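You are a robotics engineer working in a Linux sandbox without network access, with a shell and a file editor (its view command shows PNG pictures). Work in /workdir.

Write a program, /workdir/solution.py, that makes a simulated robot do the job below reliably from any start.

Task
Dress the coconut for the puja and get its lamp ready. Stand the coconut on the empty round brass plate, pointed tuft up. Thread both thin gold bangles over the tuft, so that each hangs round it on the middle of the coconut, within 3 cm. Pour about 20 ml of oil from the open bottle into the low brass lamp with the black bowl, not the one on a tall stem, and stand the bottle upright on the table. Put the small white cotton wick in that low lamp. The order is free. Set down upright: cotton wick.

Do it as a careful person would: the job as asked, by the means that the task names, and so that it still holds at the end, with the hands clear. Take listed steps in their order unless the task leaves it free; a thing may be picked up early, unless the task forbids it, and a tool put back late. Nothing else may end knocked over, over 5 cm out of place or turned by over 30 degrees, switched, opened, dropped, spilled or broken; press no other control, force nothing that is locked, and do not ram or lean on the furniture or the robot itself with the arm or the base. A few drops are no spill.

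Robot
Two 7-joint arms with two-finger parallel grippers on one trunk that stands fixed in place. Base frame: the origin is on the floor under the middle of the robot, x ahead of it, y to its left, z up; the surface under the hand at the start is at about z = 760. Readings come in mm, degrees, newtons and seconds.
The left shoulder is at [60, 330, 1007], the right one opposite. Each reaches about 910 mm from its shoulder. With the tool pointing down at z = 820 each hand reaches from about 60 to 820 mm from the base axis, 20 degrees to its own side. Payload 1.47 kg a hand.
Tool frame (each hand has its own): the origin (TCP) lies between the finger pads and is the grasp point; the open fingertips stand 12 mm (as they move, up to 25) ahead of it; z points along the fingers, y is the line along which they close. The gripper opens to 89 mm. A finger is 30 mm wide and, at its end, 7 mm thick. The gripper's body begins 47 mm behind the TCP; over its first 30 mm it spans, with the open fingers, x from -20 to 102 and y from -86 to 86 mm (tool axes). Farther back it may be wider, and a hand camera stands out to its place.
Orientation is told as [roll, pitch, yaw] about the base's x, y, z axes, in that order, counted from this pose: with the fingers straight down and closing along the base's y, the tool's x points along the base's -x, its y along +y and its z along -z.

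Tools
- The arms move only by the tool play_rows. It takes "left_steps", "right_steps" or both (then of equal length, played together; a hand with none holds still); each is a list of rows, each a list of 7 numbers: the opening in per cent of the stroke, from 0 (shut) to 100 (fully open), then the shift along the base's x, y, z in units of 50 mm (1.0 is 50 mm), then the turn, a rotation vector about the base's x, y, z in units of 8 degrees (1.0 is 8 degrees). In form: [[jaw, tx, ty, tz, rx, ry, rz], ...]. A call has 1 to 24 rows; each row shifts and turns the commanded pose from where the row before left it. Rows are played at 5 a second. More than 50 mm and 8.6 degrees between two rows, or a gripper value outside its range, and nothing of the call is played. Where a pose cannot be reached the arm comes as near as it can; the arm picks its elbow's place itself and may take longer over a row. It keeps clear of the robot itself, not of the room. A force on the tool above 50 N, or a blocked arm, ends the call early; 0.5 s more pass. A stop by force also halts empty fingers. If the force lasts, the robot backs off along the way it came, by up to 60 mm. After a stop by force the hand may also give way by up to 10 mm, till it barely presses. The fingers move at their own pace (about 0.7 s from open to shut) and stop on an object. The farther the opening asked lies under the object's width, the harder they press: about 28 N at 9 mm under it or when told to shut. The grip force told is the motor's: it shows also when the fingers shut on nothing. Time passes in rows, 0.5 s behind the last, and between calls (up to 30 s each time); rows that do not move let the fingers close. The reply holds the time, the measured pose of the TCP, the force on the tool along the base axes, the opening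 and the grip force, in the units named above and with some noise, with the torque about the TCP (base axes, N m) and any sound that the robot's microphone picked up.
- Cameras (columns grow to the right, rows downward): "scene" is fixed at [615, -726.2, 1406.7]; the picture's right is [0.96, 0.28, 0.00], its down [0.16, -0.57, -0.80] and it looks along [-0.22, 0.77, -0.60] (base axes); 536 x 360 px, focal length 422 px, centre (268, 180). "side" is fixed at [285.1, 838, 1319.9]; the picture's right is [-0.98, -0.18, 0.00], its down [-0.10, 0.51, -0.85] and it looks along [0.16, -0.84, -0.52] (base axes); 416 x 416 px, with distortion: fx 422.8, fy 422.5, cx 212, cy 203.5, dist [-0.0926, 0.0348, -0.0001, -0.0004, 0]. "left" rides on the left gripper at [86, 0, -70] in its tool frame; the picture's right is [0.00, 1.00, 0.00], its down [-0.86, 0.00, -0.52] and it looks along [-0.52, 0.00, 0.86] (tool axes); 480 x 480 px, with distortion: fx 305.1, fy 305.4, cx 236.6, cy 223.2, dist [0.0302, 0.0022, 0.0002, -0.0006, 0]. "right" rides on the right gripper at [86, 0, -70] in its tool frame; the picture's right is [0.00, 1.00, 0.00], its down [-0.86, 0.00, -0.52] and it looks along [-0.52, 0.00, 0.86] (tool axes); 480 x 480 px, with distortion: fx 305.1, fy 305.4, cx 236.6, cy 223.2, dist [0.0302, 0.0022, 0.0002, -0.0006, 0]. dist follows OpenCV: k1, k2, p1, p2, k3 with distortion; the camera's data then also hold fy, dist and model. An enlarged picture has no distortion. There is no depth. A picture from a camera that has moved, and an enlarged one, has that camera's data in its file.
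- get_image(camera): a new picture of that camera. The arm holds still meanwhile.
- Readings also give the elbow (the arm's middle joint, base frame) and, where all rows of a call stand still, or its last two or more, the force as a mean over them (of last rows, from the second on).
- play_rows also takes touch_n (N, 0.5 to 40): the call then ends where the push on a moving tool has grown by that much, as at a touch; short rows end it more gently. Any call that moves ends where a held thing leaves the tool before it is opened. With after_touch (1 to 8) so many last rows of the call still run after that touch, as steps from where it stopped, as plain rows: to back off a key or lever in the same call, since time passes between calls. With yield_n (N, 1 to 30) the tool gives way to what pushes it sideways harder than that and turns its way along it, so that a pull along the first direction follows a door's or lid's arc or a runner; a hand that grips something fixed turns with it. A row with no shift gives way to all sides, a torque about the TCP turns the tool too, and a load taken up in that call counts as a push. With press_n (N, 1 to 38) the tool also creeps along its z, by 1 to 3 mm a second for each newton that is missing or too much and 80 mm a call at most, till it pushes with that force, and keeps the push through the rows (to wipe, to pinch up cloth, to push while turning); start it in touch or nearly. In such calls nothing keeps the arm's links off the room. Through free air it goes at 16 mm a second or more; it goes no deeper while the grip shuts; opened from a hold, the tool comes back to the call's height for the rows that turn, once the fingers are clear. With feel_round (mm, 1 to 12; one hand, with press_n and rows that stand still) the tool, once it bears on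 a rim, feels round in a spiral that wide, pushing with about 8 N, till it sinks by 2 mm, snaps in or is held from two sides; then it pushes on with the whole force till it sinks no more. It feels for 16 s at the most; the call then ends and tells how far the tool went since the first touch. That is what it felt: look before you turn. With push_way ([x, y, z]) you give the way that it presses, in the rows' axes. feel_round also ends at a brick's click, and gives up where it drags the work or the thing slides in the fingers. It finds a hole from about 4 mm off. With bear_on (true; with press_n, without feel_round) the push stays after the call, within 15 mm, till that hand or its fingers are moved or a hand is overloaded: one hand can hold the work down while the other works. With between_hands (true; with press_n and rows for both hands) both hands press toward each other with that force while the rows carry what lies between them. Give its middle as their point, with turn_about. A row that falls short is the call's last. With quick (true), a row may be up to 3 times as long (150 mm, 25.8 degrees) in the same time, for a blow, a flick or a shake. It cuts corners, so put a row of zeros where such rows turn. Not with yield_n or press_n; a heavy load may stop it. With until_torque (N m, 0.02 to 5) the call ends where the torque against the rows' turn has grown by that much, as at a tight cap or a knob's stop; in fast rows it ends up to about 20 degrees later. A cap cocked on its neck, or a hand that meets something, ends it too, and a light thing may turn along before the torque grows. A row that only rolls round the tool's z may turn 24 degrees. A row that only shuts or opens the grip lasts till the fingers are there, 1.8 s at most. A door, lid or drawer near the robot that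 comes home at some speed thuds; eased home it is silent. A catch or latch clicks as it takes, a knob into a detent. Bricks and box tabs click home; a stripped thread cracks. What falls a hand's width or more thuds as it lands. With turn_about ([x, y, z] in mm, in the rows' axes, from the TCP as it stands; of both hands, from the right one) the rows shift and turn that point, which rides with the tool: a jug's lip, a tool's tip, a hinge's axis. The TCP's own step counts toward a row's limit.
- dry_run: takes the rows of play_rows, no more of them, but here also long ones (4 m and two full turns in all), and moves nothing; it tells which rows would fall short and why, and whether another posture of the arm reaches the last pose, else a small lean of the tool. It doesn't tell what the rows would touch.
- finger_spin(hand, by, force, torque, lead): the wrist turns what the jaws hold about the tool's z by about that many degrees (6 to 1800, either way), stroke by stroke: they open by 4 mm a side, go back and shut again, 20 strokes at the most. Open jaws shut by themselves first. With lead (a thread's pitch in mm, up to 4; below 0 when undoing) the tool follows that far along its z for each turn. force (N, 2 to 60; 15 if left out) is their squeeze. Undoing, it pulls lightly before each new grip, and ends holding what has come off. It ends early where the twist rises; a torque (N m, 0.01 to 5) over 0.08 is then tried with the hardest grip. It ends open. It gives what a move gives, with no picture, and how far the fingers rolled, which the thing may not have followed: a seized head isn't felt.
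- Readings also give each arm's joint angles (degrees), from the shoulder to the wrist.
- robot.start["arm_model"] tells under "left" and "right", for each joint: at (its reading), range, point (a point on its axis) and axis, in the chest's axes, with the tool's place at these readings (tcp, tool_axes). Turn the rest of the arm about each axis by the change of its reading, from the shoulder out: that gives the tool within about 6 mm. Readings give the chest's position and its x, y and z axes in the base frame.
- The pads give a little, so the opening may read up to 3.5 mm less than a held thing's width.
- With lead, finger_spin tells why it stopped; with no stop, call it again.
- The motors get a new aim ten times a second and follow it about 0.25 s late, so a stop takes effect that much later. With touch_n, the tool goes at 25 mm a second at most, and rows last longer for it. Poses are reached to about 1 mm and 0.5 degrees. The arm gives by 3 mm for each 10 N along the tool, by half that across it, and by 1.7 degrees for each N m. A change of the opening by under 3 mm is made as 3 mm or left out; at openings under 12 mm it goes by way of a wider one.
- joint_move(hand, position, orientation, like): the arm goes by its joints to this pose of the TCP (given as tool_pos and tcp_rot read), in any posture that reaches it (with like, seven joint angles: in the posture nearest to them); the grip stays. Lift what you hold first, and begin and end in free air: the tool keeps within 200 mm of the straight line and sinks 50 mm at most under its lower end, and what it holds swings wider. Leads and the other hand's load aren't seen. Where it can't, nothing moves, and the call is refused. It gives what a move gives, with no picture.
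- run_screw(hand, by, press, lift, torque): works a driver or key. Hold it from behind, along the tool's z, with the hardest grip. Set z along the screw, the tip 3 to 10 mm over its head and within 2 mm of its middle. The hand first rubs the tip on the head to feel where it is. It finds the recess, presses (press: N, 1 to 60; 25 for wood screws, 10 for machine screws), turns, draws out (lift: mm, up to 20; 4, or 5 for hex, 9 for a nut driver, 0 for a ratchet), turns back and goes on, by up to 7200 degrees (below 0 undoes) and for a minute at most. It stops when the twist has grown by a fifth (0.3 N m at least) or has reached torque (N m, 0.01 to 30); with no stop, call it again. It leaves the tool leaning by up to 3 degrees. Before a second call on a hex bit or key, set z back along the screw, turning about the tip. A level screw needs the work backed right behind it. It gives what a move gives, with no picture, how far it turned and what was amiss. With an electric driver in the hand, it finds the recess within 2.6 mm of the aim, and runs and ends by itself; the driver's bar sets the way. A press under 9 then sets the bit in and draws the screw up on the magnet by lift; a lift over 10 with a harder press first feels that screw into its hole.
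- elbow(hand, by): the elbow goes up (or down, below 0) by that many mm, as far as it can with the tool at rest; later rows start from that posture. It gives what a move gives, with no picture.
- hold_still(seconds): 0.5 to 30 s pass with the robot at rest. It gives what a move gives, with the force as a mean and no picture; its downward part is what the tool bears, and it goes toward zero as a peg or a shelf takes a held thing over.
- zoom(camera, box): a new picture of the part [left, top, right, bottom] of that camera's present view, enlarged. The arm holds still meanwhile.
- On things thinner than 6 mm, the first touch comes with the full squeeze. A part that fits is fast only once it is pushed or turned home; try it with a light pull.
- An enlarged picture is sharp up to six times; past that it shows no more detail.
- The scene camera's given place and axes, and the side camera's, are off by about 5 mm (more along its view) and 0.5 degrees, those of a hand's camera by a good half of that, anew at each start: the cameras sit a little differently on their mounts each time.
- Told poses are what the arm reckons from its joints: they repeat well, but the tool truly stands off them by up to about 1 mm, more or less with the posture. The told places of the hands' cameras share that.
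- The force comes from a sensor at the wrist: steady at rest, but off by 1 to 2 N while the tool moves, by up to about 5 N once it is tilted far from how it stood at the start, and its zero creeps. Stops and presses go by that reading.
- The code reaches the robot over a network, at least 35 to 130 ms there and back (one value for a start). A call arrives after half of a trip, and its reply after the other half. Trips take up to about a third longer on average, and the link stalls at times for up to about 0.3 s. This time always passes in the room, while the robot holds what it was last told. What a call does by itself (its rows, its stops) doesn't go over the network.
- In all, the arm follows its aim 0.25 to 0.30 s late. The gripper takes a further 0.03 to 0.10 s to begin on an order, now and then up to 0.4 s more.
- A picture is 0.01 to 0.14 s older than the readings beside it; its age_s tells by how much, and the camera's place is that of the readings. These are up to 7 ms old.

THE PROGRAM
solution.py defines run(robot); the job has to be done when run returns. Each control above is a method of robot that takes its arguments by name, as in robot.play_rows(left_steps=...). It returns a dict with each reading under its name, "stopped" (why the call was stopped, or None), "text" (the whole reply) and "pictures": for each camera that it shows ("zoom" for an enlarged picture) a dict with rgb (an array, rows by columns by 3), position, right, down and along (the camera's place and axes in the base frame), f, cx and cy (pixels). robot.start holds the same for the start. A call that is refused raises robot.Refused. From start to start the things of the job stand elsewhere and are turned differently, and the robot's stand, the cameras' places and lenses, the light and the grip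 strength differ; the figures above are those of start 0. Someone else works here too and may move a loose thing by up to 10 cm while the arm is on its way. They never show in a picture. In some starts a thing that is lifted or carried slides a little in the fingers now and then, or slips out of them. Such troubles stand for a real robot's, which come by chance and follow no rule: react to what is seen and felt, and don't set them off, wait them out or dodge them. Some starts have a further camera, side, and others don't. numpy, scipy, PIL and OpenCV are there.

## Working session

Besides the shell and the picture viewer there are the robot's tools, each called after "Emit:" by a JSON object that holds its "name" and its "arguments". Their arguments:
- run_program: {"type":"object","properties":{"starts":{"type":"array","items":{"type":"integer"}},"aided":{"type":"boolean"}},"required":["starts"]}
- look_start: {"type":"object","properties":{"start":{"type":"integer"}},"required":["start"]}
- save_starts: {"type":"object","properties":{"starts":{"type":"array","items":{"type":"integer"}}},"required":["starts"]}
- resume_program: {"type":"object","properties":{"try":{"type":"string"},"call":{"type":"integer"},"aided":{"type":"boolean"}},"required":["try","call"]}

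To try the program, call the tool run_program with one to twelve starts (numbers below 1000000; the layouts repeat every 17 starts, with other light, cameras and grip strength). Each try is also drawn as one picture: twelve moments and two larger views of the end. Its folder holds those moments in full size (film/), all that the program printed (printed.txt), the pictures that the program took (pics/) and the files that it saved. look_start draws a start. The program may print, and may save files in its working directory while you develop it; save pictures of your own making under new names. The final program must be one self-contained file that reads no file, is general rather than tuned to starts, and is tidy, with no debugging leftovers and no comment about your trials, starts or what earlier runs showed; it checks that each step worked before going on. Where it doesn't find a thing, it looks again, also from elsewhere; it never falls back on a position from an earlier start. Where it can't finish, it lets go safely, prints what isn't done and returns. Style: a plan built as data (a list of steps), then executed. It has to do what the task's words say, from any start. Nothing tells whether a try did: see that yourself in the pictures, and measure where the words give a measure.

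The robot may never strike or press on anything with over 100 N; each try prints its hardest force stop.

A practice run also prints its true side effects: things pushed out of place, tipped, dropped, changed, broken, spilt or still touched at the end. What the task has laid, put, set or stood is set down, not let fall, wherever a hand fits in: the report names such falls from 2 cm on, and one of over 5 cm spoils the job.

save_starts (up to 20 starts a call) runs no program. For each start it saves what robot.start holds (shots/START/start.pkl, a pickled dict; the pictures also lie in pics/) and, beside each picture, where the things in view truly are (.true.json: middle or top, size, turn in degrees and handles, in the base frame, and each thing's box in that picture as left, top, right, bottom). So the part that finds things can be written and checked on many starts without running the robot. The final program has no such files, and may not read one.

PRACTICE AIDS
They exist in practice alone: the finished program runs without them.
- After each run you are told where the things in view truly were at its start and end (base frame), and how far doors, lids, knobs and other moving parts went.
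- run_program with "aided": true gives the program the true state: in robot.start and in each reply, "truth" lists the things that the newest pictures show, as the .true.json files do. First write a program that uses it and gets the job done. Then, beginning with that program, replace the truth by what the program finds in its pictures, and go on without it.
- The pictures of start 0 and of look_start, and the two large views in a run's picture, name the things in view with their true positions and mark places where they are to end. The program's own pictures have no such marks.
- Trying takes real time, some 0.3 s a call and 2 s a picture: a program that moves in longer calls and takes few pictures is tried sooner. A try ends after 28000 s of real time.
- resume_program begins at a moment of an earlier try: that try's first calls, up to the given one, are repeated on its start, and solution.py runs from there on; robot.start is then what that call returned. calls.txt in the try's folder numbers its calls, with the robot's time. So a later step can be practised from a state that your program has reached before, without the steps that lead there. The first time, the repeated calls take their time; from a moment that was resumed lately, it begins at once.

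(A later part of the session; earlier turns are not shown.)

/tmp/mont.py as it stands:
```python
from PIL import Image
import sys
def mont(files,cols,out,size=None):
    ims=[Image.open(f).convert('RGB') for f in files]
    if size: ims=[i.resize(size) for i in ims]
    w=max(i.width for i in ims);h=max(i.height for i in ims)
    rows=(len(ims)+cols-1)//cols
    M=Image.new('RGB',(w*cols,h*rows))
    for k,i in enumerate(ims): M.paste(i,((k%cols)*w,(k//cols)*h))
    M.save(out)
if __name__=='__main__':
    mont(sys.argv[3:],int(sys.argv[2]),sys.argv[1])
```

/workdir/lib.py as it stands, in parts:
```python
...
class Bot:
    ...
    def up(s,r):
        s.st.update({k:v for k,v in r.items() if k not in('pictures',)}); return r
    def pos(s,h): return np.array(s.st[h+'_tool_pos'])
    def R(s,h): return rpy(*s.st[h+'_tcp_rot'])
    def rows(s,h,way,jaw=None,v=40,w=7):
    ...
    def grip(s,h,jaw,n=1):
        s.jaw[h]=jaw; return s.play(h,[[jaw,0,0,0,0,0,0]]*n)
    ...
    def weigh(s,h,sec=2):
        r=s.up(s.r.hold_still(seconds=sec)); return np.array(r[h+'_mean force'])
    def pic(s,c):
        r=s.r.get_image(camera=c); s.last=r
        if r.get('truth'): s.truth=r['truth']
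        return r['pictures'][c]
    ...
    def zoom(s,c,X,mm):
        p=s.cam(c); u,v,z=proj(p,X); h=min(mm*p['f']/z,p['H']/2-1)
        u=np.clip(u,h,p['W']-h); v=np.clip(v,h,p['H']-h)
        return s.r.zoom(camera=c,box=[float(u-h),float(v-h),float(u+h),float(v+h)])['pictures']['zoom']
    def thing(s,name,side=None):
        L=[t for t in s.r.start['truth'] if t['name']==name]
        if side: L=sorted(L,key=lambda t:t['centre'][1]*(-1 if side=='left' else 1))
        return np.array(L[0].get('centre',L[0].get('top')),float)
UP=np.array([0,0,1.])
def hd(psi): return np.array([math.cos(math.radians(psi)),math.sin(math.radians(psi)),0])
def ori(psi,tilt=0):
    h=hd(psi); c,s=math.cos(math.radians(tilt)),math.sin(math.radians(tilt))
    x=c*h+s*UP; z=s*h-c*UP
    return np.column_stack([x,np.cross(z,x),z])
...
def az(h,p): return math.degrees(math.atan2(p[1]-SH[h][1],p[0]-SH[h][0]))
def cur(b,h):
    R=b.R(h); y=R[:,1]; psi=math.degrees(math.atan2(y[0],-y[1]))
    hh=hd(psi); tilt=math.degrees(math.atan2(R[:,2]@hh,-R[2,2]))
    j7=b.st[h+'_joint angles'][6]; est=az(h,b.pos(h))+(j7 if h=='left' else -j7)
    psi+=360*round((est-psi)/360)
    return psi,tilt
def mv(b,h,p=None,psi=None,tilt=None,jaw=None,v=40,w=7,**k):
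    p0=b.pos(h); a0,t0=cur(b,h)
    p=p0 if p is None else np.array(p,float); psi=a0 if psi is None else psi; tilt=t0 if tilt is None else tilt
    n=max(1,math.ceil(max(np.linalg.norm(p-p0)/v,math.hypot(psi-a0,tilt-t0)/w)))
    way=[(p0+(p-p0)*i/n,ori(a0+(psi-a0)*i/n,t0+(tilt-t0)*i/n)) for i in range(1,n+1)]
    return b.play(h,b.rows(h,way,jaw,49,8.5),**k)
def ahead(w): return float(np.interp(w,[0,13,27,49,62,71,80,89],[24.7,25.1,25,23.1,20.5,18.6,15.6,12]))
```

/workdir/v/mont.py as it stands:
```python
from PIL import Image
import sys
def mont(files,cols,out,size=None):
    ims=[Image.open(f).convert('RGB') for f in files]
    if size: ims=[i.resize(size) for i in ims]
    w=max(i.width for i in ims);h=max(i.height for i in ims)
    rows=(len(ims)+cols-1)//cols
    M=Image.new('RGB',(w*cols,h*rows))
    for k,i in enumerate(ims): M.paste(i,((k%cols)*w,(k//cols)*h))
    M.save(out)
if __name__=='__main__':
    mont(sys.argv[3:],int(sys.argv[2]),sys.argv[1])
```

```bash
cd /workdir/runs; ls -la --time-style=full-iso 00[67]*/ | grep -E "solution|printed|film.png"; cut -c1-150 006*/printed.txt
```

```text
-rw-r--r-- 1 agent agent 1528591 1970-01-01 00:00:00.000000000 +0000 film.png
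-rw-r--r-- 1 agent agent    2097 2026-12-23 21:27:33.123861456 +0000 printed.txt
-rw-r--r-- 1 agent agent    1818 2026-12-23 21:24:31.312773364 +0000 solution.py
-rw-r--r-- 1 agent agent 1433659 1970-01-01 00:00:00.000000000 +0000 film.png
-rw-r--r-- 1 agent agent    1778 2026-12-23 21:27:36.203410888 +0000 printed.txt
-rw-r--r-- 1 agent agent    1818 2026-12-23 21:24:30.099923827 +0000 solution.py
grip t 10.2 [472.6, 177.5, 917.3] [-0.1, -0.2, 159.6] F [0.6, 0.3, 1.1] T [-0.03, -0.02, 0.02] w 30.8 g 27.9
[-0.07  0.15 -5.19]
lift t 13.2 [472.8, 178.0, 951.0] [-0.1, -0.3, 159.6] F [0.0, 0.1, -5.1] T [-0.01, -0.01, 0.01] w 30.8 g 27.5
over t 15.7 [545.1, -20.1, 950.8] [-0.1, 0.0, 159.6] F [0.2, 0.2, -5.1] T [0.0, 0.02, 0.01] w 30.0 g 28.2
   stopped: stopped in row 13 (left hand): the force on the tool changed by as much as was asked; the commanded pose now lies on the row's line, as fa
down t 18.9 [545.3, -20.5, 922.6] [-0.1, 0.1, 159.6] F [0.3, 0.1, -3.9] T [0.02, -0.04, 0.0] w 30.0 g 27.5
[ 0.01  0.27 -4.71]
low t 29.3 [525.7, 369.4, 779.8] [-0.1, -0.1, -175.1] F [0.0, 0.4, 0.1] T [-0.06, -0.01, 0.01] w 81.2 g 0.1
grip t 30.4 [525.6, 369.1, 780.5] [0.0, -0.1, -175.1] F [-0.4, 0.0, 1.8] T [-0.03, -0.04, 0.0] w 67.2 g 6.5
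lift t 31.9 [524.5, 369.6, 829.5] [-0.1, -0.1, -175.1] F [-0.2, 0.1, -0.3] T [-0.01, -0.03, 0.03] w 67.2 g 6.2
   stopped: stopped in row 10 (left hand): the force on the tool changed by as much as was asked; the commanded pose now lies on the row's line, as fa
thread t 39.8 [545.0, -20.0, 893.6] [-0.1, -0.1, -175.1] F [-0.2, -0.2, 1.1] T [-0.08, -0.05, -0.01] w 64.0 g 7.7
low t 54.5 [484.8, -191.6, 778.4] [-0.3, -0.3, -161.8] F [0.3, 0.4, 0.1] T [-0.06, 0.04, 0.01] w 82.0 g 0.1
grip t 55.5 [485.5, -191.1, 780.8] [0.0, -0.1, -161.9] F [0.6, -1.0, 3.1] T [-0.14, -0.03, 0.02] w 66.0 g 5.5
   stopped: stopped in row 3 (right hand): the held thing left the tool; the commanded pose is now the measured one
lift t 56.5 [484.5, -190.8, 807.2] [-0.1, -0.2, -161.8] F [0.1, -0.2, -0.6] T [0.02, 0.01, 0.01] w 64.0 g 0.1
   stopped: stopped in row 9 (right hand): the force on the tool changed by as much as was asked; the commanded pose now lies on the row's line, as fa
thread t 63.2 [544.5, -19.7, 896.2] [-0.1, -0.3, -161.8] F [0.2, -0.1, -0.4] T [0.02, 0.03, 0.0] w 64.0 g 0.0
wick t 74.1 [547.1, 286.0, 796.5] [-0.3, 0.0, 175.0] F [-0.2, 0.1, 0.2] T [-0.01, -0.03, 0.03] w 2.5 g 24.3
grip t 11.4 [559.7, 273.2, 918.1] [-0.4, 0.1, 173.7] F [0.1, 0.2, 1.1] T [0.02, -0.05, 0.0] w 29.2 g 26.4
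   stopped: stopped in row 4 (left hand): the held thing left the tool; the commanded pose is now the measured one
[-0.09  0.07 -0.33]
lift t 14.5 [559.8, 273.6, 950.5] [0.1, 0.1, 173.7] F [-0.4, 0.2, -0.3] T [-0.03, -0.05, -0.01] w 0.0 g 20.2
over t 17.6 [485.8, 7.8, 950.7] [0.1, 0.0, 173.8] F [-0.4, 0.2, -0.1] T [-0.01, -0.07, -0.01] w 0.0 g 20.0
down t 21.1 [484.6, 6.1, 911.1] [0.1, 0.0, 173.7] F [-0.4, 0.2, 0.1] T [-0.02, -0.06, 0.0] w 0.0 g 19.8
[-0.1   0.03  0.18]
low t 32.2 [433.0, 360.4, 780.3] [0.0, -0.1, -175.4] F [-0.1, -0.1, 0.1] T [0.01, -0.02, 0.0] w 82.1 g 0.1
grip t 33.7 [434.0, 360.4, 782.2] [-0.2, 0.0, -175.4] F [-1.0, -0.8, 6.4] T [0.17, 0.0, 0.02] w 66.7 g 7.8
   stopped: stopped in row 3 (left hand): the held thing left the tool; the commanded pose is now the measured one
lift t 34.8 [432.5, 360.9, 806.9] [0.1, 0.0, -175.4] F [-1.0, 0.0, -0.2] T [0.01, -0.14, -0.01] w 63.2 g 0.2
thread t 44.5 [485.2, 6.8, 861.1] [0.1, -0.1, -175.4] F [-0.1, -0.3, -0.1] T [0.05, -0.01, 0.0] w 63.2 g 0.0
low t 59.9 [408.2, -211.0, 779.9] [0.1, 0.1, -161.4] F [0.2, -0.2, 0.1] T [0.02, 0.05, 0.0] w 82.1 g 0.0
grip t 61.1 [409.7, -210.5, 782.6] [0.0, 0.2, -161.1] F [0.8, -1.8, 5.3] T [0.06, 0.15, 0.02] w 65.1 g 9.2
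   stopped: stopped in row 3 (right hand): the held thing left the tool; the commanded pose is now the measured one
lift t 62.2 [407.1, -210.2, 807.5] [0.3, 0.2, -161.0] F [0.1, -0.2, 0.2] T [0.04, 0.02, 0.01] w 63.2 g 0.0
thread t 71.5 [485.5, 6.9, 860.2] [-0.1, 0.0, -161.0] F [0.2, -0.1, -0.1] T [0.01, 0.03, 0.0] w 63.2 g 0.2
wick t 84.1 [544.0, 380.8, 796.4] [-0.1, 0.2, -173.7] F [-0.4, -0.2, 0.2] T [0.03, -0.06, 0.0] w 2.4 g 23.4
```

```bash
cd /workdir/runs/006_start0; ls pics | grep png | tr '\n' ' '; L=($(ls pics/*.png | tail -n +5)); python3 /tmp/mont.py /workdir/v/a.png 4 ${L[@]:1:1} ${L[@]:4:1} ${L[@]:7:2} ${L[@]:10:3} ${L[@]:14:1}
```

```text
000_left.png 000_right.png 000_scene.png 000_side.png 004_left.png 008_left.png 012_left.png 015_left.png 018_left.png 022_left.png 027_left.png 030_left.png 032_left.png 036_left.png 040_left.png 041_zoom.png 044_left.png 051_right.png 054_right.png 056_right.png 060_right.png 064_right.png 065_zoom.png 068_right.png 073_left.png 075_left.png 078_left.png 080_left.png 081_zoom.png 086_left.png 087_scene.png 
```

View /workdir/v/a.png

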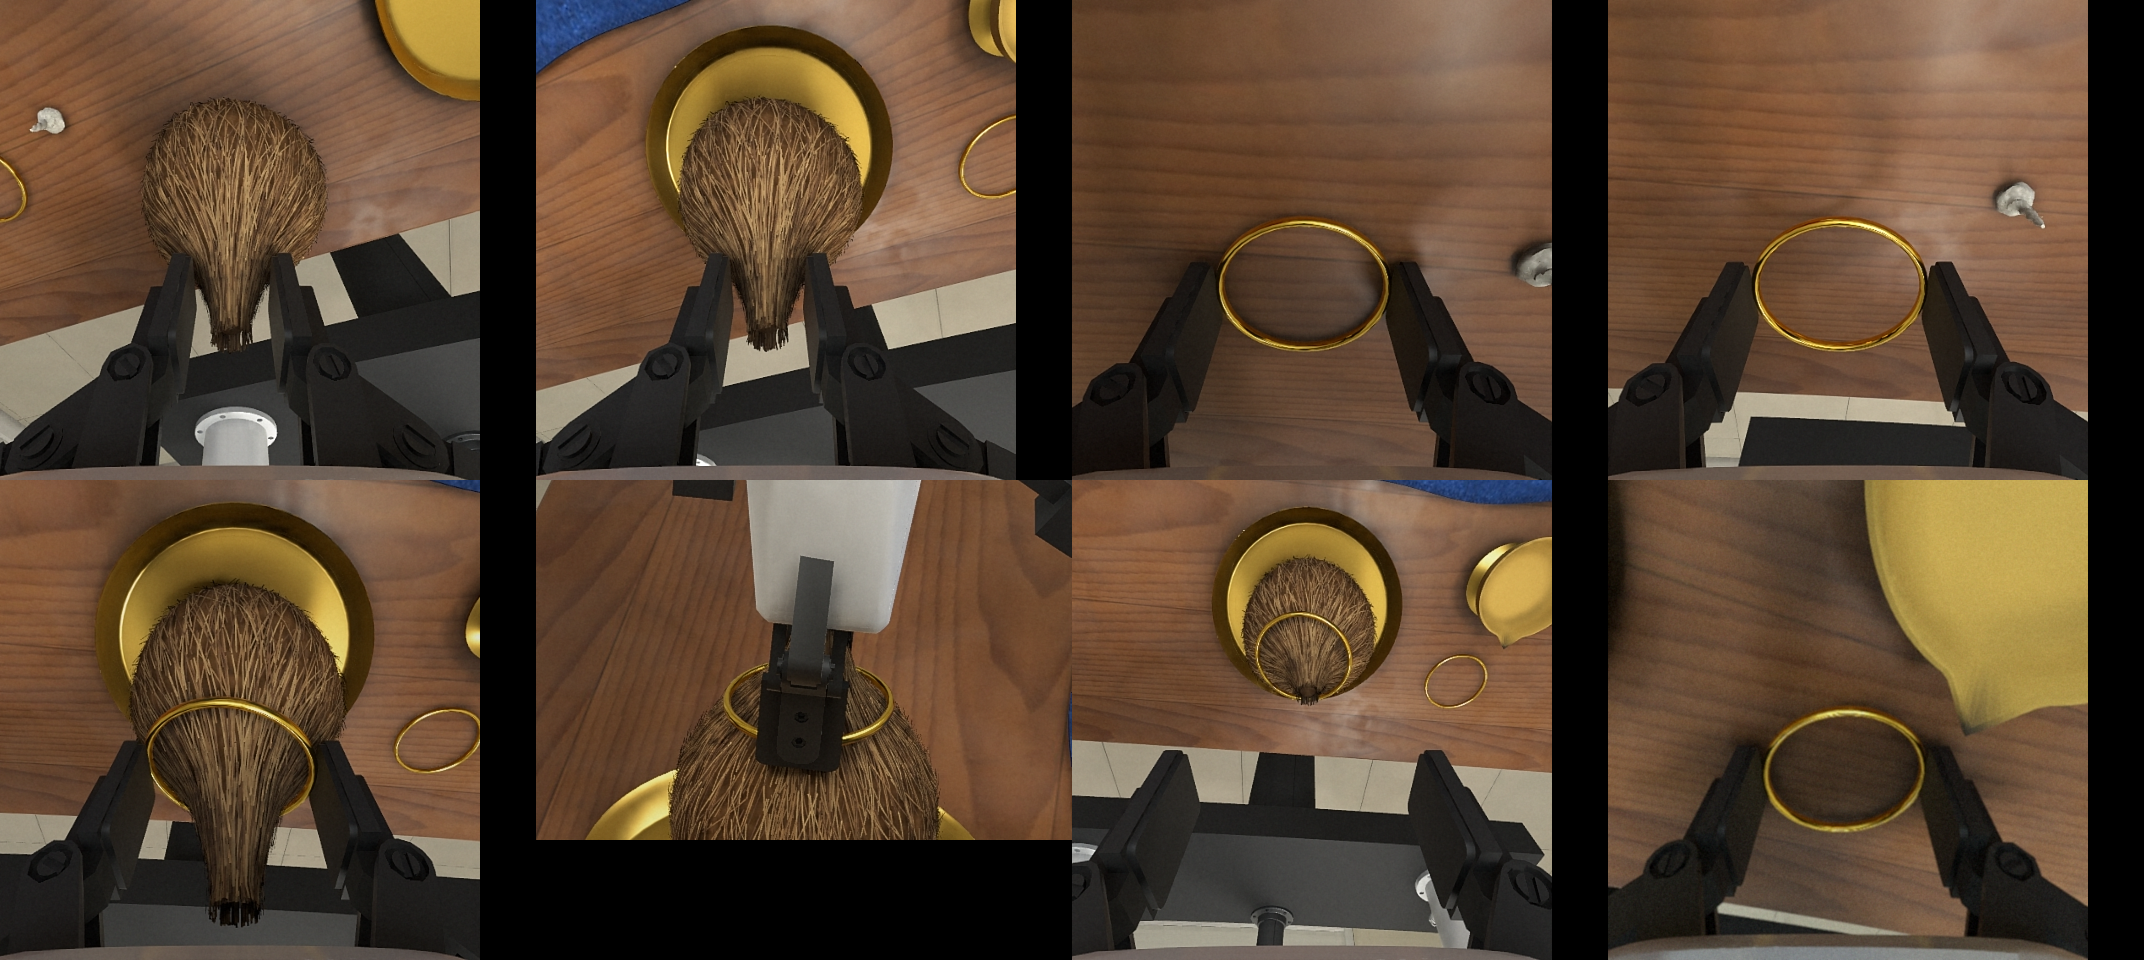

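```bash
cd /workdir; cat > solution.py <<'E'
import sys; sys.path.insert(0,'/workdir')
from lib import *
def run(robot):
    import contextlib
    with open('log.txt','w') as f, contextlib.redirect_stdout(f): go(robot)
def go(robot):
    b=Bot(robot); h='left'
    C=b.thing('coconut'); top=916; psi=az(h,C)
    mv(b,h,[C[0],C[1],1050],psi,0,jaw=50); 
    mv(b,h,[C[0],C[1],top+50])
    for d in (6,10,14,18,22,30):
        z=top+25-d
        mv(b,h,[C[0],C[1],z],v=15); w0=b.weigh(h,.5)[2]; b.grip(h,0); w1=b.st[h+'_width']; g=b.st[h+'_grasp_force']; f=b.st[h+'_wrist_force'][2]
        mv(b,h,[C[0],C[1],z+6],v=3); wt=b.weigh(h,1)[2]-w0; w2=b.st[h+'_width']; wt2=b.weigh(h,4)[2]-w0; w3=b.st[h+'_width']
        mv(b,h,[C[0],C[1],z-2],v=2,touch_n=4)
        print('coco',d,'w',w1,w2,w3,'g',g,'f',f,'wt %.1f %.1f'%(wt,wt2),'down %.1f'%(b.pos(h)[2]-z))
        b.grip(h,60)
    mv(b,h,[C[0],C[1],1050])
    h='right'; G=b.thing('gold bangle',h); psi=az(h,G)
    mv(b,h,[G[0],G[1],1000],psi,0,jaw=88); mv(b,h,[G[0],G[1],800])
    for dz,jaw in((0,72),(-1,72),(-2,72),(-3,72),(-1,0),(-2.5,0),(-1,75)):
        b.grip(h,88); z=760+ahead(68)+dz
        mv(b,h,[G[0],G[1],z+3],v=10); mv(b,h,[G[0],G[1],z],v=2); f0=b.st[h+'_wrist_force'][2]
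        b.grip(h,jaw); w1=b.st[h+'_width']; g=b.st[h+'_grasp_force']; f=b.st[h+'_wrist_force'][2]; z1=b.pos(h)[2]
        mv(b,h,[G[0],G[1],z+10],v=2); b.weigh(h,2)
        print('bangle',dz,jaw,'w',w1,b.st[h+'_width'],'g',g,b.st[h+'_grasp_force'],'f',f0,f,'z',z1)
        if dz==-2: b.zoom(h,b.pos(h)+b.R(h)@[0,34,18],15)
        mv(b,h,[G[0],G[1],z+3],v=3)
E
```

```text
(no output)
```

Emit:
{"name": "run_program", "arguments": {"starts": [3,5,8], "aided": true}}

```text
start 3: the program ran to its end; ended at 163 s after 104 calls; force stops 0; side effects: none; picture: runs/007_start3/film.png
truly, at the start (base frame, mm): coconut middle [560.0, 274.0, 838.0], turned -3.0 degrees; brass flower plate middle [485.0, 7.0, 769.0], turned 33.0 degrees; gold bangle middle [433.0, 361.0, 762.0], turned 129.0 degrees; gold bangle middle [408.0, -211.0, 762.0], turned 148.0 degrees; lamp oil bottle middle [470.0, -475.0, 834.0], turned 141.0 degrees; low brass lamp middle [445.0, -353.0, 781.0], turned -7.0 degrees; puja table top [770.0, 50.0, 760.0], turned -90.0 degrees; cotton wick middle [545.0, 381.0, 774.0], turned 141.0 degrees; kubera lamp top [446.0, -347.0, 782.0], turned -7.0 degrees; oil bottle cap middle [650.0, -370.0, 767.0], turned -90.0 degrees
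truly, at the end (base frame, mm): coconut middle [560.0, 274.0, 838.0], turned -7.0 degrees; brass flower plate middle [485.0, 7.0, 769.0], turned 33.0 degrees; gold bangle middle [433.0, 361.0, 762.0], turned 129.0 degrees; gold bangle middle [403.0, -214.0, 762.0], turned 153.0 degrees; lamp oil bottle middle [470.0, -475.0, 834.0], turned 141.0 degrees; low brass lamp middle [445.0, -353.0, 781.0], turned -7.0 degrees; puja table top [770.0, 50.0, 760.0], turned -90.0 degrees; cotton wick middle [545.0, 381.0, 774.0], turned 141.0 degrees; kubera lamp top [446.0, -347.0, 782.0], turned -7.0 degrees; oil bottle cap middle [650.0, -370.0, 767.0], turned -90.0 degrees; rose petal middle [699.0, 397.0, 766.0], turned 66.0 degrees; rose petal middle [727.0, 360.0, 766.0], turned 96.0 degrees; rose petal middle [723.0, 385.0, 766.0], turned -100.0 degrees; rose petal middle [754.0, 351.0, 766.0], turned -33.0 degrees; rose petal middle [721.0, 419.0, 766.0], turned -108.0 degrees; rose petal middle [760.0, 367.0, 766.0], turned 142.0 degrees

start 5: the program ran to its end; ended at 161 s after 103 calls; force stops 0; side effects: none; picture: runs/007_start5/film.png
truly, at the start (base frame, mm): coconut middle [530.0, 150.0, 838.0], turned -90.0 degrees; brass flower plate middle [495.0, -20.0, 769.0], turned -90.0 degrees; gold bangle middle [385.0, 322.0, 762.0], turned -148.0 degrees; gold bangle middle [393.0, -233.0, 762.0], turned -64.0 degrees; lamp oil bottle middle [409.0, -338.0, 834.0], turned 100.0 degrees; low brass lamp middle [534.0, -200.0, 781.0], turned -90.0 degrees; puja table top [720.0, 0.0, 760.0], turned -90.0 degrees; cotton wick middle [463.0, 230.0, 774.0], turned -7.0 degrees; kubera lamp top [540.0, -200.0, 782.0], turned -90.0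 degrees; oil bottle cap middle [600.0, -420.0, 767.0], turned -90.0 degrees
truly, at the end (base frame, mm): coconut middle [537.0, 148.0, 838.0], turned -98.0 degrees; brass flower plate middle [495.0, -20.0, 769.0], turned -90.0 degrees; gold bangle middle [385.0, 322.0, 762.0], turned -148.0 degrees; gold bangle middle [390.0, -234.0, 762.0], turned -59.0 degrees; lamp oil bottle middle [409.0, -338.0, 834.0], turned 100.0 degrees; low brass lamp middle [534.0, -200.0, 781.0], turned -90.0 degrees; puja table top [720.0, 0.0, 760.0], turned -90.0 degrees; cotton wick middle [463.0, 230.0, 774.0], turned -7.0 degrees; kubera lamp top [540.0, -200.0, 782.0], turned -90.0 degrees; oil bottle cap middle [600.0, -420.0, 767.0], turned -90.0 degrees; rubber key tag middle [711.0, -3.0, 783.0], turned to -0.0 degrees (shut 0.0, open 100.0); rose petal middle [677.0, 310.0, 766.0], turned 96.0 degrees; rose petal middle [673.0, 335.0, 766.0], turned -100.0 degrees; rose petal middle [704.0, 301.0, 766.0], turned -33.0 degrees; rose petal middle [649.0, 347.0, 766.0], turned 66.0 degrees; dimple key middle [733.0, 18.0, 768.0], turned -5.0 degrees
truly, parts that move: rubber key tag turns from 0 (shut) to 100 (open) degrees: -0 at the start, -0 to -0 on the way, -0 at the end

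start 8: the program ran to its end; ended at 162 s after 104 calls; force stops 0; side effects: bangle is still touched; picture: runs/007_start8/film.png
truly, at the start (base frame, mm): coconut middle [530.0, 200.0, 838.0], turned -90.0 degrees; brass flower plate middle [495.0, 30.0, 769.0], turned -90.0 degrees; gold bangle middle [375.0, 254.0, 762.0], turned 126.0 degrees; gold bangle middle [382.0, -275.0, 762.0], turned -59.0 degrees; lamp oil bottle middle [576.0, -306.0, 834.0], turned -74.0 degrees; low brass lamp middle [389.0, -161.0, 781.0], turned 7.0 degrees; puja table top [720.0, 50.0, 760.0], turned -90.0 degrees; cotton wick middle [520.0, 377.0, 774.0], turned 144.0 degrees; kubera lamp top [388.0, -155.0, 782.0], turned 7.0 degrees; rose petal middle [649.0, 397.0, 766.0], turned 66.0 degrees; rose petal middle [677.0, 360.0, 766.0], turned 96.0 degrees
truly, at the end (base frame, mm): coconut middle [533.0, 198.0, 838.0], turned -91.0 degrees; brass flower plate middle [495.0, 30.0, 769.0], turned -90.0 degrees; gold bangle middle [375.0, 254.0, 762.0], turned 126.0 degrees; gold bangle middle [379.0, -276.0, 764.0], turned -61.0 degrees; lamp oil bottle middle [576.0, -306.0, 834.0], turned -74.0 degrees; low brass lamp middle [389.0, -161.0, 781.0], turned 7.0 degrees; puja table top [720.0, 50.0, 760.0], turned -90.0 degrees; cotton wick middle [520.0, 377.0, 774.0], turned 144.0 degrees; kubera lamp top [388.0, -155.0, 782.0], turned 7.0 degrees; oil bottle cap middle [600.0, -370.0, 767.0], turned -90.0 degrees; rubber key tag middle [711.0, 47.0, 783.0], turned to -0.0 degrees (shut 0.0, open 100.0); rose petal middle [677.0, 360.0, 766.0], turned 96.0 degrees; rose petal middle [673.0, 385.0, 766.0], turned -100.0 degrees; rose petal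 middle [704.0, 351.0, 766.0], turned -33.0 degrees; rose petal middle [649.0, 397.0, 766.0], turned 66.0 degrees; dimple key middle [733.0, 68.0, 768.0], turned -5.0 degrees
truly, parts that move: rubber key tag turns from 0 (shut) to 100 (open) degrees: -0 at the start, -0 to -0 on the way, -0 at the end
```

```bash
cd /workdir/runs; for d in 007*; do echo $d; grep -v "force on the tool" $d/log.txt | cut -c1-110; done; python3 /tmp/mont.py /workdir/v/a.png 3 007*/pics/*zoom.png
```

```text
007_start3
   stopped: stopped in row 3 (left hand): the held thing left the tool; the commanded pose is now the measured
coco 6 w 12.4 0.0 0.0 g 27.5 f -0.1 wt 0.2 0.3 down 5.0
coco 10 w 15.7 11.1 11.1 g 26.7 f 0.4 wt -3.5 -3.5 down 4.9
coco 14 w 20.0 15.7 15.7 g 26.9 f 0.7 wt -3.0 -3.1 down 4.7
coco 18 w 23.5 19.7 19.7 g 26.7 f 0.2 wt -3.0 -3.1 down 4.9
coco 22 w 27.5 22.7 22.7 g 26.9 f 2.7 wt -2.4 -2.3 down 5.0
coco 30 w 35.1 29.7 29.7 g 27.1 f 0.0 wt -0.2 0.0 down 5.9
bangle 0 72 w 67.2 67.2 g 10.5 10.1 f 0.2 0.6 z 779.5
   stopped: stopped in row 5 (right hand): the held thing left the tool; the commanded pose is now the measure
bangle -1 72 w 66.7 63.2 g 7.8 0.0 f 0.0 4.2 z 780.1
bangle -2 72 w 66.4 66.4 g 7.0 8.2 f 0.0 6.7 z 779.8
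bangle -3 72 w 66.4 66.4 g 9.5 9.0 f 2.6 10.5 z 779.9
bangle -1 0 w 66.4 66.4 g 27.1 27.0 f 0.2 4.4 z 780.2
bangle -2.5 0 w 66.4 66.4 g 26.2 26.3 f -0.3 7.3 z 779.9
bangle -1 75 w 66.7 66.4 g 0.5 0.0 f 0.0 4.4 z 779.6
007_start5
coco 6 w 12.5 9.1 9.1 g 27.5 f 0.6 wt -5.3 -5.3 down 3.1
coco 10 w 16.3 15.6 15.6 g 28.0 f 0.0 wt -5.0 -4.9 down 0.9
coco 14 w 19.2 19.2 19.2 g 27.7 f 2.7 wt -5.1 -5.1 down 1.3
coco 18 w 24.5 24.0 24.0 g 27.7 f 0.9 wt -5.3 -5.3 down 0.3
coco 22 w 27.6 27.1 27.1 g 28.1 f 0.9 wt -5.0 -5.0 down 1.2
coco 30 w 35.3 34.8 34.8 g 28.1 f 1.5 wt -5.2 -5.3 down 1.3
bangle 0 72 w 67.7 67.7 g 10.8 10.9 f 0.3 0.5 z 779.5
bangle -1 72 w 67.2 67.2 g 11.1 10.5 f 0.3 3.6 z 779.6
bangle -2 72 w 67.2 67.2 g 8.3 8.5 f 0.3 6.8 z 779.3
bangle -3 72 w 66.7 66.5 g 7.5 7.1 f 0.2 8.4 z 779.7
bangle -1 0 w 66.5 66.5 g 27.6 27.4 f 0.4 5.7 z 779.9
bangle -2.5 0 w 66.5 66.5 g 27.6 27.2 f 0.2 10.4 z 779.6
bangle -1 75 w 66.7 66.5 g 0.7 0.0 f 0.6 3.3 z 779.4
007_start8
coco 6 w 10.6 10.6 10.6 g 27.5 f -0.5 wt -4.5 -4.5 down 0.7
coco 10 w 15.2 15.2 15.2 g 28.1 f 0.0 wt -4.6 -4.6 down 0.4
coco 14 w 20.1 20.1 20.1 g 28.2 f 0.0 wt -5.5 -5.5 down 0.0
coco 18 w 23.9 23.6 23.6 g 27.8 f 0.0 wt -4.9 -4.8 down -0.1
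coco 22 w 27.7 27.7 27.7 g 28.1 f -0.2 wt -5.2 -5.2 down 0.0
coco 30 w 35.0 35.0 35.0 g 27.7 f -0.2 wt -5.3 -5.2 down 0.2
bangle 0 72 w 68.0 68.0 g 9.6 9.2 f 0.3 0.5 z 779.6
bangle -1 72 w 67.6 67.6 g 11.3 9.7 f 0.3 2.8 z 779.3
bangle -2 72 w 67.6 67.6 g 8.5 8.4 f 0.1 4.6 z 779.2
bangle -3 72 w 67.6 67.6 g 8.3 8.2 f 0.2 7.5 z 779.3
bangle -1 0 w 67.6 67.6 g 28.0 28.1 f 0.3 3.2 z 779.4
bangle -2.5 0 w 67.6 67.6 g 28.1 28.0 f 0.3 7.9 z 779.5
bangle -1 75 w 67.6 67.6 g 2.3 2.3 f 0.4 2.7 z 779.4
```

```bash
cd /workdir; cat >> lib.py <<'E'
def way(b,h,p,psi,tilt,n,jaw=None):
    p0=b.pos(h); a0,t0=cur(b,h)
    return b.rows(h,[(p0+(np.array(p)-p0)*i/n,ori(a0+(psi-a0)*i/n,t0+(tilt-t0)*i/n)) for i in range(1,n+1)],jaw,49.9,8.55)
def both(b,L,R,**k):
    for i in range(0,len(L),24):
        r=b.up(b.r.play_rows(left_steps=L[i:i+24],right_steps=R[i:i+24],**k))
        if 'short' in r['text']: print('   SHORT',[l for l in r['text'].split('\n') if 'short' in l])
        if r['stopped']: print('   stopped',r['stopped']); break
    return r
def shift(jaw,d,n): return [[jaw,*map(float,np.array(d)/n/50),0,0,0]]*n
E
cat > solution.py <<'E'
import sys; sys.path.insert(0,'/workdir')
from lib import *
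def run(robot):
    import contextlib
    with open('log.txt','w') as f, contextlib.redirect_stdout(f): go(robot)
def go(robot):
    b=Bot(robot)
    C=b.thing('coconut'); P=b.thing('brass flower plate')
    a=78 if C[1]>300 else 88; u=hd(a); J=55
    psi={'right':a,'left':a-180}; tilt={'right':48,'left':40}
    def tcp(h,r,z):
        R=ori(psi[h],tilt[h]); return np.array([C[0],C[1],z])-hd(psi[h])*r-R@[15,0,23]
    def sh(tag):
        t=b.st; print(tag,t['t'],*[(t[h+'_tool_pos'],t[h+'_wrist_force'],t[h+'_width']) for h in('left','right')],'gap %.1f'%((b.pos('left')-b.pos('right'))@u))
    mv(b,'left',tcp('left',80,1000),psi['left'],tilt['left'],jaw=J)
    mv(b,'right',tcp('right',80,1000),psi['right'],tilt['right'],jaw=J)
    both(b,*[way(b,h,tcp(h,66,805),psi[h],tilt[h],10) for h in('left','right')]); sh('down')
    print(b.st['left_joint angles'],b.st['right_joint angles'])
    b.pic('left'); b.pic('right')
    both(b,*[way(b,h,tcp(h,52,805),psi[h],tilt[h],4) for h in('left','right')]); sh('near')
    r=both(b,shift(J,[0,0,0],12),shift(J,[0,0,0],12),press_n=14,between_hands=True); sh('press'); print(r['text'][-400:])
    b.weigh('left',2); sh('hold')
    r=both(b,shift(J,[0,0,30],6),shift(J,[0,0,30],6),press_n=14,between_hands=True); sh('lift')
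    b.weigh('left',2); sh('hold'); b.pic('left'); b.pic('right')
    d=P-C; d[2]=0
    r=both(b,shift(J,d,18),shift(J,d,18),press_n=14,between_hands=True); sh('carry')
    b.weigh('left',2); sh('hold'); b.pic('left'); b.pic('right')
    print(b.st['left_joint angles'],b.st['right_joint angles'])
    r=both(b,shift(J,[0,0,-22],6),shift(J,[0,0,-22],6),press_n=14,between_hands=True); sh('lower')
    for i in range(3):
        r=both(b,shift(J,[0,0,-2],2),shift(J,[0,0,-2],2),press_n=14,between_hands=True); sh('lower')
    both(b,shift(J,u*25,8),shift(J,-u*25,8)); sh('open'); b.pic('left')
    both(b,shift(J,u*30+UP*150,8),shift(J,-u*30+UP*150,8)); b.pic('left'); b.pic('right')
E
```

```text
(no output)
```

Emit:
{"name": "run_program", "arguments": {"starts": [1,3], "aided": true}}

```text
start 1: the program ran to its end; ended at 39 s after 25 calls; force stops 0; side effects: none; picture: runs/008_start1/film.png
truly, at the start (base frame, mm): coconut middle [580.0, 383.0, 838.0], turned 89.0 degrees; brass flower plate middle [545.0, 30.0, 769.0], turned -90.0 degrees; gold bangle middle [473.0, 240.0, 762.0], turned -89.0 degrees; gold bangle middle [487.0, -137.0, 762.0], turned 12.0 degrees; lamp oil bottle middle [481.0, -489.0, 834.0], turned 22.0 degrees; low brass lamp middle [647.0, -263.0, 781.0], turned 90.0 degrees; puja table top [770.0, 50.0, 760.0], turned -90.0 degrees; cotton wick middle [569.0, 515.0, 774.0], turned -169.0 degrees; kubera lamp top [641.0, -263.0, 782.0], turned 90.0 degrees
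truly, at the end (base frame, mm): coconut middle [575.0, 311.0, 838.0], turned 84.0 degrees; brass flower plate middle [545.0, 30.0, 769.0], turned -90.0 degrees; gold bangle middle [473.0, 240.0, 762.0], turned -89.0 degrees; gold bangle middle [487.0, -137.0, 762.0], turned 12.0 degrees; lamp oil bottle middle [481.0, -489.0, 834.0], turned 22.0 degrees; low brass lamp middle [647.0, -263.0, 781.0], turned 90.0 degrees; puja table top [770.0, 50.0, 760.0], turned -90.0 degrees; cotton wick middle [569.0, 515.0, 774.0], turned -169.0 degrees; kubera lamp top [641.0, -263.0, 782.0], turned 90.0 degrees; rose petal middle [699.0, 397.0, 766.0], turned 66.0 degrees; rose petal middle [721.0, 419.0, 766.0], turned -108.0 degrees; rose petal middle [723.0, 385.0, 766.0], turned -100.0 degrees; rose petal middle [727.0, 360.0, 766.0], turned 96.0 degrees; rose petal middle [741.0, 409.0, 769.0], turned 118.0 degrees; steel petal plate middle [745.0, 395.0, 769.0], turned -90.0 degrees; rose petal middle [746.0, 421.0, 767.0], turned 14.0 degrees
truly, parts that move: cash box lock turns from 0 (shut) to 90 (open) degrees: 0 at the start, 0 to 0 on the way, 0 at the end; cash box lid turns from 0 (shut) to 105 (open) degrees: -0 at the start, -0 to -0 on the way, -0 at the end

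start 3: the program ran to its end; ended at 40 s after 25 calls; force stops 0; side effects: none; picture: runs/008_start3/film.png
truly, at the start (base frame, mm): coconut middle [560.0, 274.0, 838.0], turned -3.0 degrees; brass flower plate middle [485.0, 7.0, 769.0], turned 33.0 degrees; gold bangle middle [433.0, 361.0, 762.0], turned 129.0 degrees; gold bangle middle [408.0, -211.0, 762.0], turned 148.0 degrees; lamp oil bottle middle [470.0, -475.0, 834.0], turned 141.0 degrees; low brass lamp middle [445.0, -353.0, 781.0], turned -7.0 degrees; puja table top [770.0, 50.0, 760.0], turned -90.0 degrees; cotton wick middle [545.0, 381.0, 774.0], turned 141.0 degrees; kubera lamp top [446.0, -347.0, 782.0], turned -7.0 degrees; oil bottle cap middle [650.0, -370.0, 767.0], turned -90.0 degrees
truly, at the end (base frame, mm): coconut middle [530.0, 153.0, 838.0], turned 1.0 degrees; brass flower plate middle [485.0, 7.0, 769.0], turned 33.0 degrees; gold bangle middle [433.0, 361.0, 762.0], turned 129.0 degrees; gold bangle middle [408.0, -211.0, 762.0], turned 148.0 degrees; lamp oil bottle middle [470.0, -475.0, 834.0], turned 141.0 degrees; low brass lamp middle [445.0, -353.0, 781.0], turned -7.0 degrees; puja table top [770.0, 50.0, 760.0], turned -90.0 degrees; cotton wick middle [545.0, 381.0, 774.0], turned 141.0 degrees; kubera lamp top [446.0, -347.0, 782.0], turned -7.0 degrees; rubber key tag middle [761.0, 47.0, 783.0], turned to -0.0 degrees (shut 0.0, open 100.0); rose petal middle [699.0, 397.0, 766.0], turned 66.0 degrees; rose petal middle [727.0, 360.0, 766.0], turned 96.0 degrees; rose petal middle [723.0, 385.0, 766.0], turned -100.0 degrees; large split ring middle [776.0, 32.0, 769.0], turned to -0.0 degrees (shut 0.0, open 110.0); rose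 petal middle [754.0, 351.0, 766.0], turned -33.0 degrees; rose petal middle [721.0, 419.0, 766.0], turned -108.0 degrees
truly, parts that move: rubber key tag turns from 0 (shut) to 100 (open) degrees: -0 at the start, -0 to -0 on the way, -0 at the end; large split ring turns from 0 (shut) to 110 (open) degrees: -0 at the start, -0 to -0 on the way, -0 at the end
```

```bash
cd /workdir/runs; for d in 008*; do echo $d; cat $d/log.txt | cut -c1-190; done; cd 008_start1; python3 /tmp/mont.py /workdir/v/a.png 4 $(ls pics/*.png | tail -n +5 | sed -n '1p;2p;5p;6p') film/0{4,6,8,9}*
```

```text
008_start1
down 11.8 ([599.5, 472.6, 813.6], [0.4, -0.1, 0.9], 48.7) ([560.1, 292.7, 808.5], [-0.1, -0.1, -0.9], 48.7) gap 184.2
[0.3, 57.6, -45.9, 73.3, 60.3, 101.4, -152.8] [58.5, 60.1, -15.7, 67.1, 81.7, 29.7, -88.8]
near 13.4 ([595.9, 459.5, 812.7], [0.5, -0.1, 0.7], 48.7) ([563.8, 305.9, 808.5], [-0.2, 0.1, -1.0], 48.7) gap 156.9
press 16.5 ([594.0, 454.3, 814.2], [5.4, 13.0, 0.8], 50.4) ([568.1, 315.1, 807.2], [-6.7, -14.3, 0.8], 50.7) gap 141.5
st_torque: [0.13, 0.01, 0.41]
right_width: 50.7
right_grasp_force: 3.6
right_joint angles: [58.3, 66.1, -17.4, 57.4, 77.0, 31.9, -81.3]
right_elbow: [225.0, -93.0, 1080.0]
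left joints allow a turn about the tool's z of: [20.0, -330.0]
right joints allow a turn about the tool's z of: [250.0, -100.0]
chest position: [-0.1, -0.1, 1006.8]
chest axes: [[1.0, 0.0, 0.0], [0.0, 1.0, 0.0], [0.0, 0.0, 1.0]]
hold 19.1 ([594.1, 454.3, 814.3], [5.5, 13.0, 0.8], 50.4) ([568.2, 315.2, 807.2], [-6.5, -14.2, 0.7], 50.7) gap 141.4
lift 21.0 ([593.8, 453.5, 843.9], [5.6, 13.2, -0.3], 50.4) ([567.8, 314.6, 830.5], [-5.4, -13.2, -5.2], 50.1) gap 141.3
hold 23.6 ([593.6, 453.4, 843.8], [5.6, 13.1, 0.0], 50.4) ([567.7, 314.6, 830.3], [-5.5, -13.2, -5.2], 50.1) gap 141.2
   stopped stopped in row 6 (right hand): the held thing left the tool; the commanded pose is now the measured one
carry 25.5 ([587.9, 379.6, 843.6], [1.3, -0.3, 3.4], 49.3) ([560.0, 241.4, 837.5], [-0.2, -0.6, 0.8], 48.7) gap 141.0
hold 28.1 ([587.4, 381.0, 842.1], [-0.1, 1.1, 0.9], 49.3) ([560.2, 241.2, 835.3], [-0.4, 0.2, -1.1], 48.7) gap 142.4
[13.6, 44.5, -44.9, 90.3, 57.4, 93.2, -148.3] [55.3, 48.9, -13.0, 80.9, 81.9, 29.8, -95.7]
lower 30.8 ([589.8, 381.9, 829.3], [5.6, 13.9, 12.8], 51.5) ([564.7, 245.0, 820.1], [-8.3, -15.8, 9.6], 51.5) gap 139.1
lower 31.9 ([590.0, 382.0, 827.9], [6.4, 12.8, 13.8], 51.5) ([564.7, 245.0, 819.9], [-7.1, -14.6, 10.2], 51.5) gap 139.3
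lower 33.4 ([590.5, 382.5, 826.0], [6.4, 13.1, 14.5], 51.5) ([564.8, 245.1, 818.6], [-6.3, -13.1, 10.5], 51.5) gap 139.7
lower 34.5 ([590.9, 382.8, 824.8], [7.6, 13.4, 14.0], 51.2) ([564.7, 244.8, 817.3], [-7.7, -15.5, 12.1], 52.1) gap 140.4
   stopped stopped in row 4 (left hand): the held thing left the tool; the commanded pose is now the measured one
open 36.2 ([587.8, 382.8, 814.7], [0.6, 0.4, 1.1], 47.6) ([559.4, 239.2, 807.2], [-0.4, -0.7, -1.2], 47.9) gap 146.4
008_start3
down 11.2 ([563.3, 365.7, 812.7], [-0.8, -0.5, 0.0], 48.9) ([556.8, 181.1, 807.6], [0.1, -0.2, -0.2], 48.9) gap 184.7
[26.0, 45.8, -56.5, 104.6, 69.1, 89.7, -149.7] [66.7, 52.9, -39.3, 88.6, 100.0, 55.4, -111.6]
near 12.9 ([562.6, 352.4, 813.0], [-0.9, -0.5, 0.3], 48.9) ([557.3, 195.4, 809.3], [0.3, 0.1, 0.2], 48.9) gap 157.1
press 15.9 ([564.5, 345.0, 814.7], [4.3, 13.8, 0.1], 48.3) ([559.3, 205.0, 806.9], [-5.8, -14.9, 0.9], 50.5) gap 140.1
st_torque: [-0.04, 0.02, 0.51]
right_width: 50.5
right_grasp_force: 4.0
right_joint angles: [67.3, 56.4, -40.1, 82.9, 98.8, 55.3, -106.8]
right_elbow: [194.0, -97.1, 1135.9]
left joints allow a turn about the tool's z of: [30.0, -320.0]
right joints allow a turn about the tool's z of: [280.0, -70.0]
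chest position: [-0.2, 0.2, 1007.1]
chest axes: [[1.0, 0.0, 0.0], [0.0, 1.0, 0.0], [0.0, 0.0, 1.0]]
hold 18.5 ([564.4, 345.1, 814.7], [4.5, 13.9, 0.2], 48.3) ([559.3, 205.0, 806.9], [-5.7, -14.9, 0.9], 50.5) gap 140.2
lift 20.3 ([564.1, 344.1, 844.1], [3.8, 13.4, -1.1], 48.3) ([558.7, 203.9, 832.9], [-4.7, -14.4, -3.9], 50.0) gap 140.3
hold 22.9 ([563.9, 344.4, 844.4], [4.1, 13.1, -1.2], 48.3) ([558.4, 204.3, 832.9], [-4.9, -14.0, -3.8], 50.0) gap 140.2
   stopped stopped in row 10 (left hand): the held thing left the tool; the commanded pose is now the measured one
carry 25.6 ([530.7, 227.4, 843.7], [-1.0, 0.7, 2.6], 47.2) ([521.4, 86.5, 836.1], [0.3, 0.0, 0.8], 48.9) gap 141.1
hold 28.2 ([530.8, 227.3, 842.8], [0.3, 1.6, 1.4], 47.5) ([523.5, 86.2, 835.6], [0.2, -0.1, 0.2], 48.9) gap 141.3
[48.1, 27.9, -56.6, 121.2, 67.7, 73.0, -137.9] [68.6, 36.7, -42.3, 109.6, 94.2, 56.0, -120.1]
lower 30.8 ([534.7, 227.5, 828.5], [3.1, 15.0, 13.9], 51.3) ([528.5, 89.5, 830.2], [-8.3, -17.6, 26.0], 51.6) gap 138.1
lower 32.4 ([534.6, 227.2, 824.8], [3.9, 14.0, 9.9], 50.8) ([527.0, 86.4, 817.8], [-6.8, -16.8, 12.4], 52.1) gap 141.0
lower 34.0 ([534.9, 227.2, 823.7], [3.1, 12.9, 13.0], 51.6) ([526.1, 86.1, 814.7], [-6.6, -16.1, 11.1], 50.5) gap 141.3
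lower 35.5 ([534.3, 228.1, 818.9], [3.0, 13.8, 8.9], 51.3) ([525.5, 86.7, 810.6], [-5.7, -13.6, 7.2], 50.8) gap 141.6
   stopped stopped in row 4 (left hand): the held thing left the tool; the commanded pose is now the measured one
open 37.1 ([529.7, 227.2, 813.8], [-0.8, -0.3, 0.4], 47.5) ([523.9, 85.2, 807.9], [0.2, -0.3, -0.4], 48.3) gap 142.1
```

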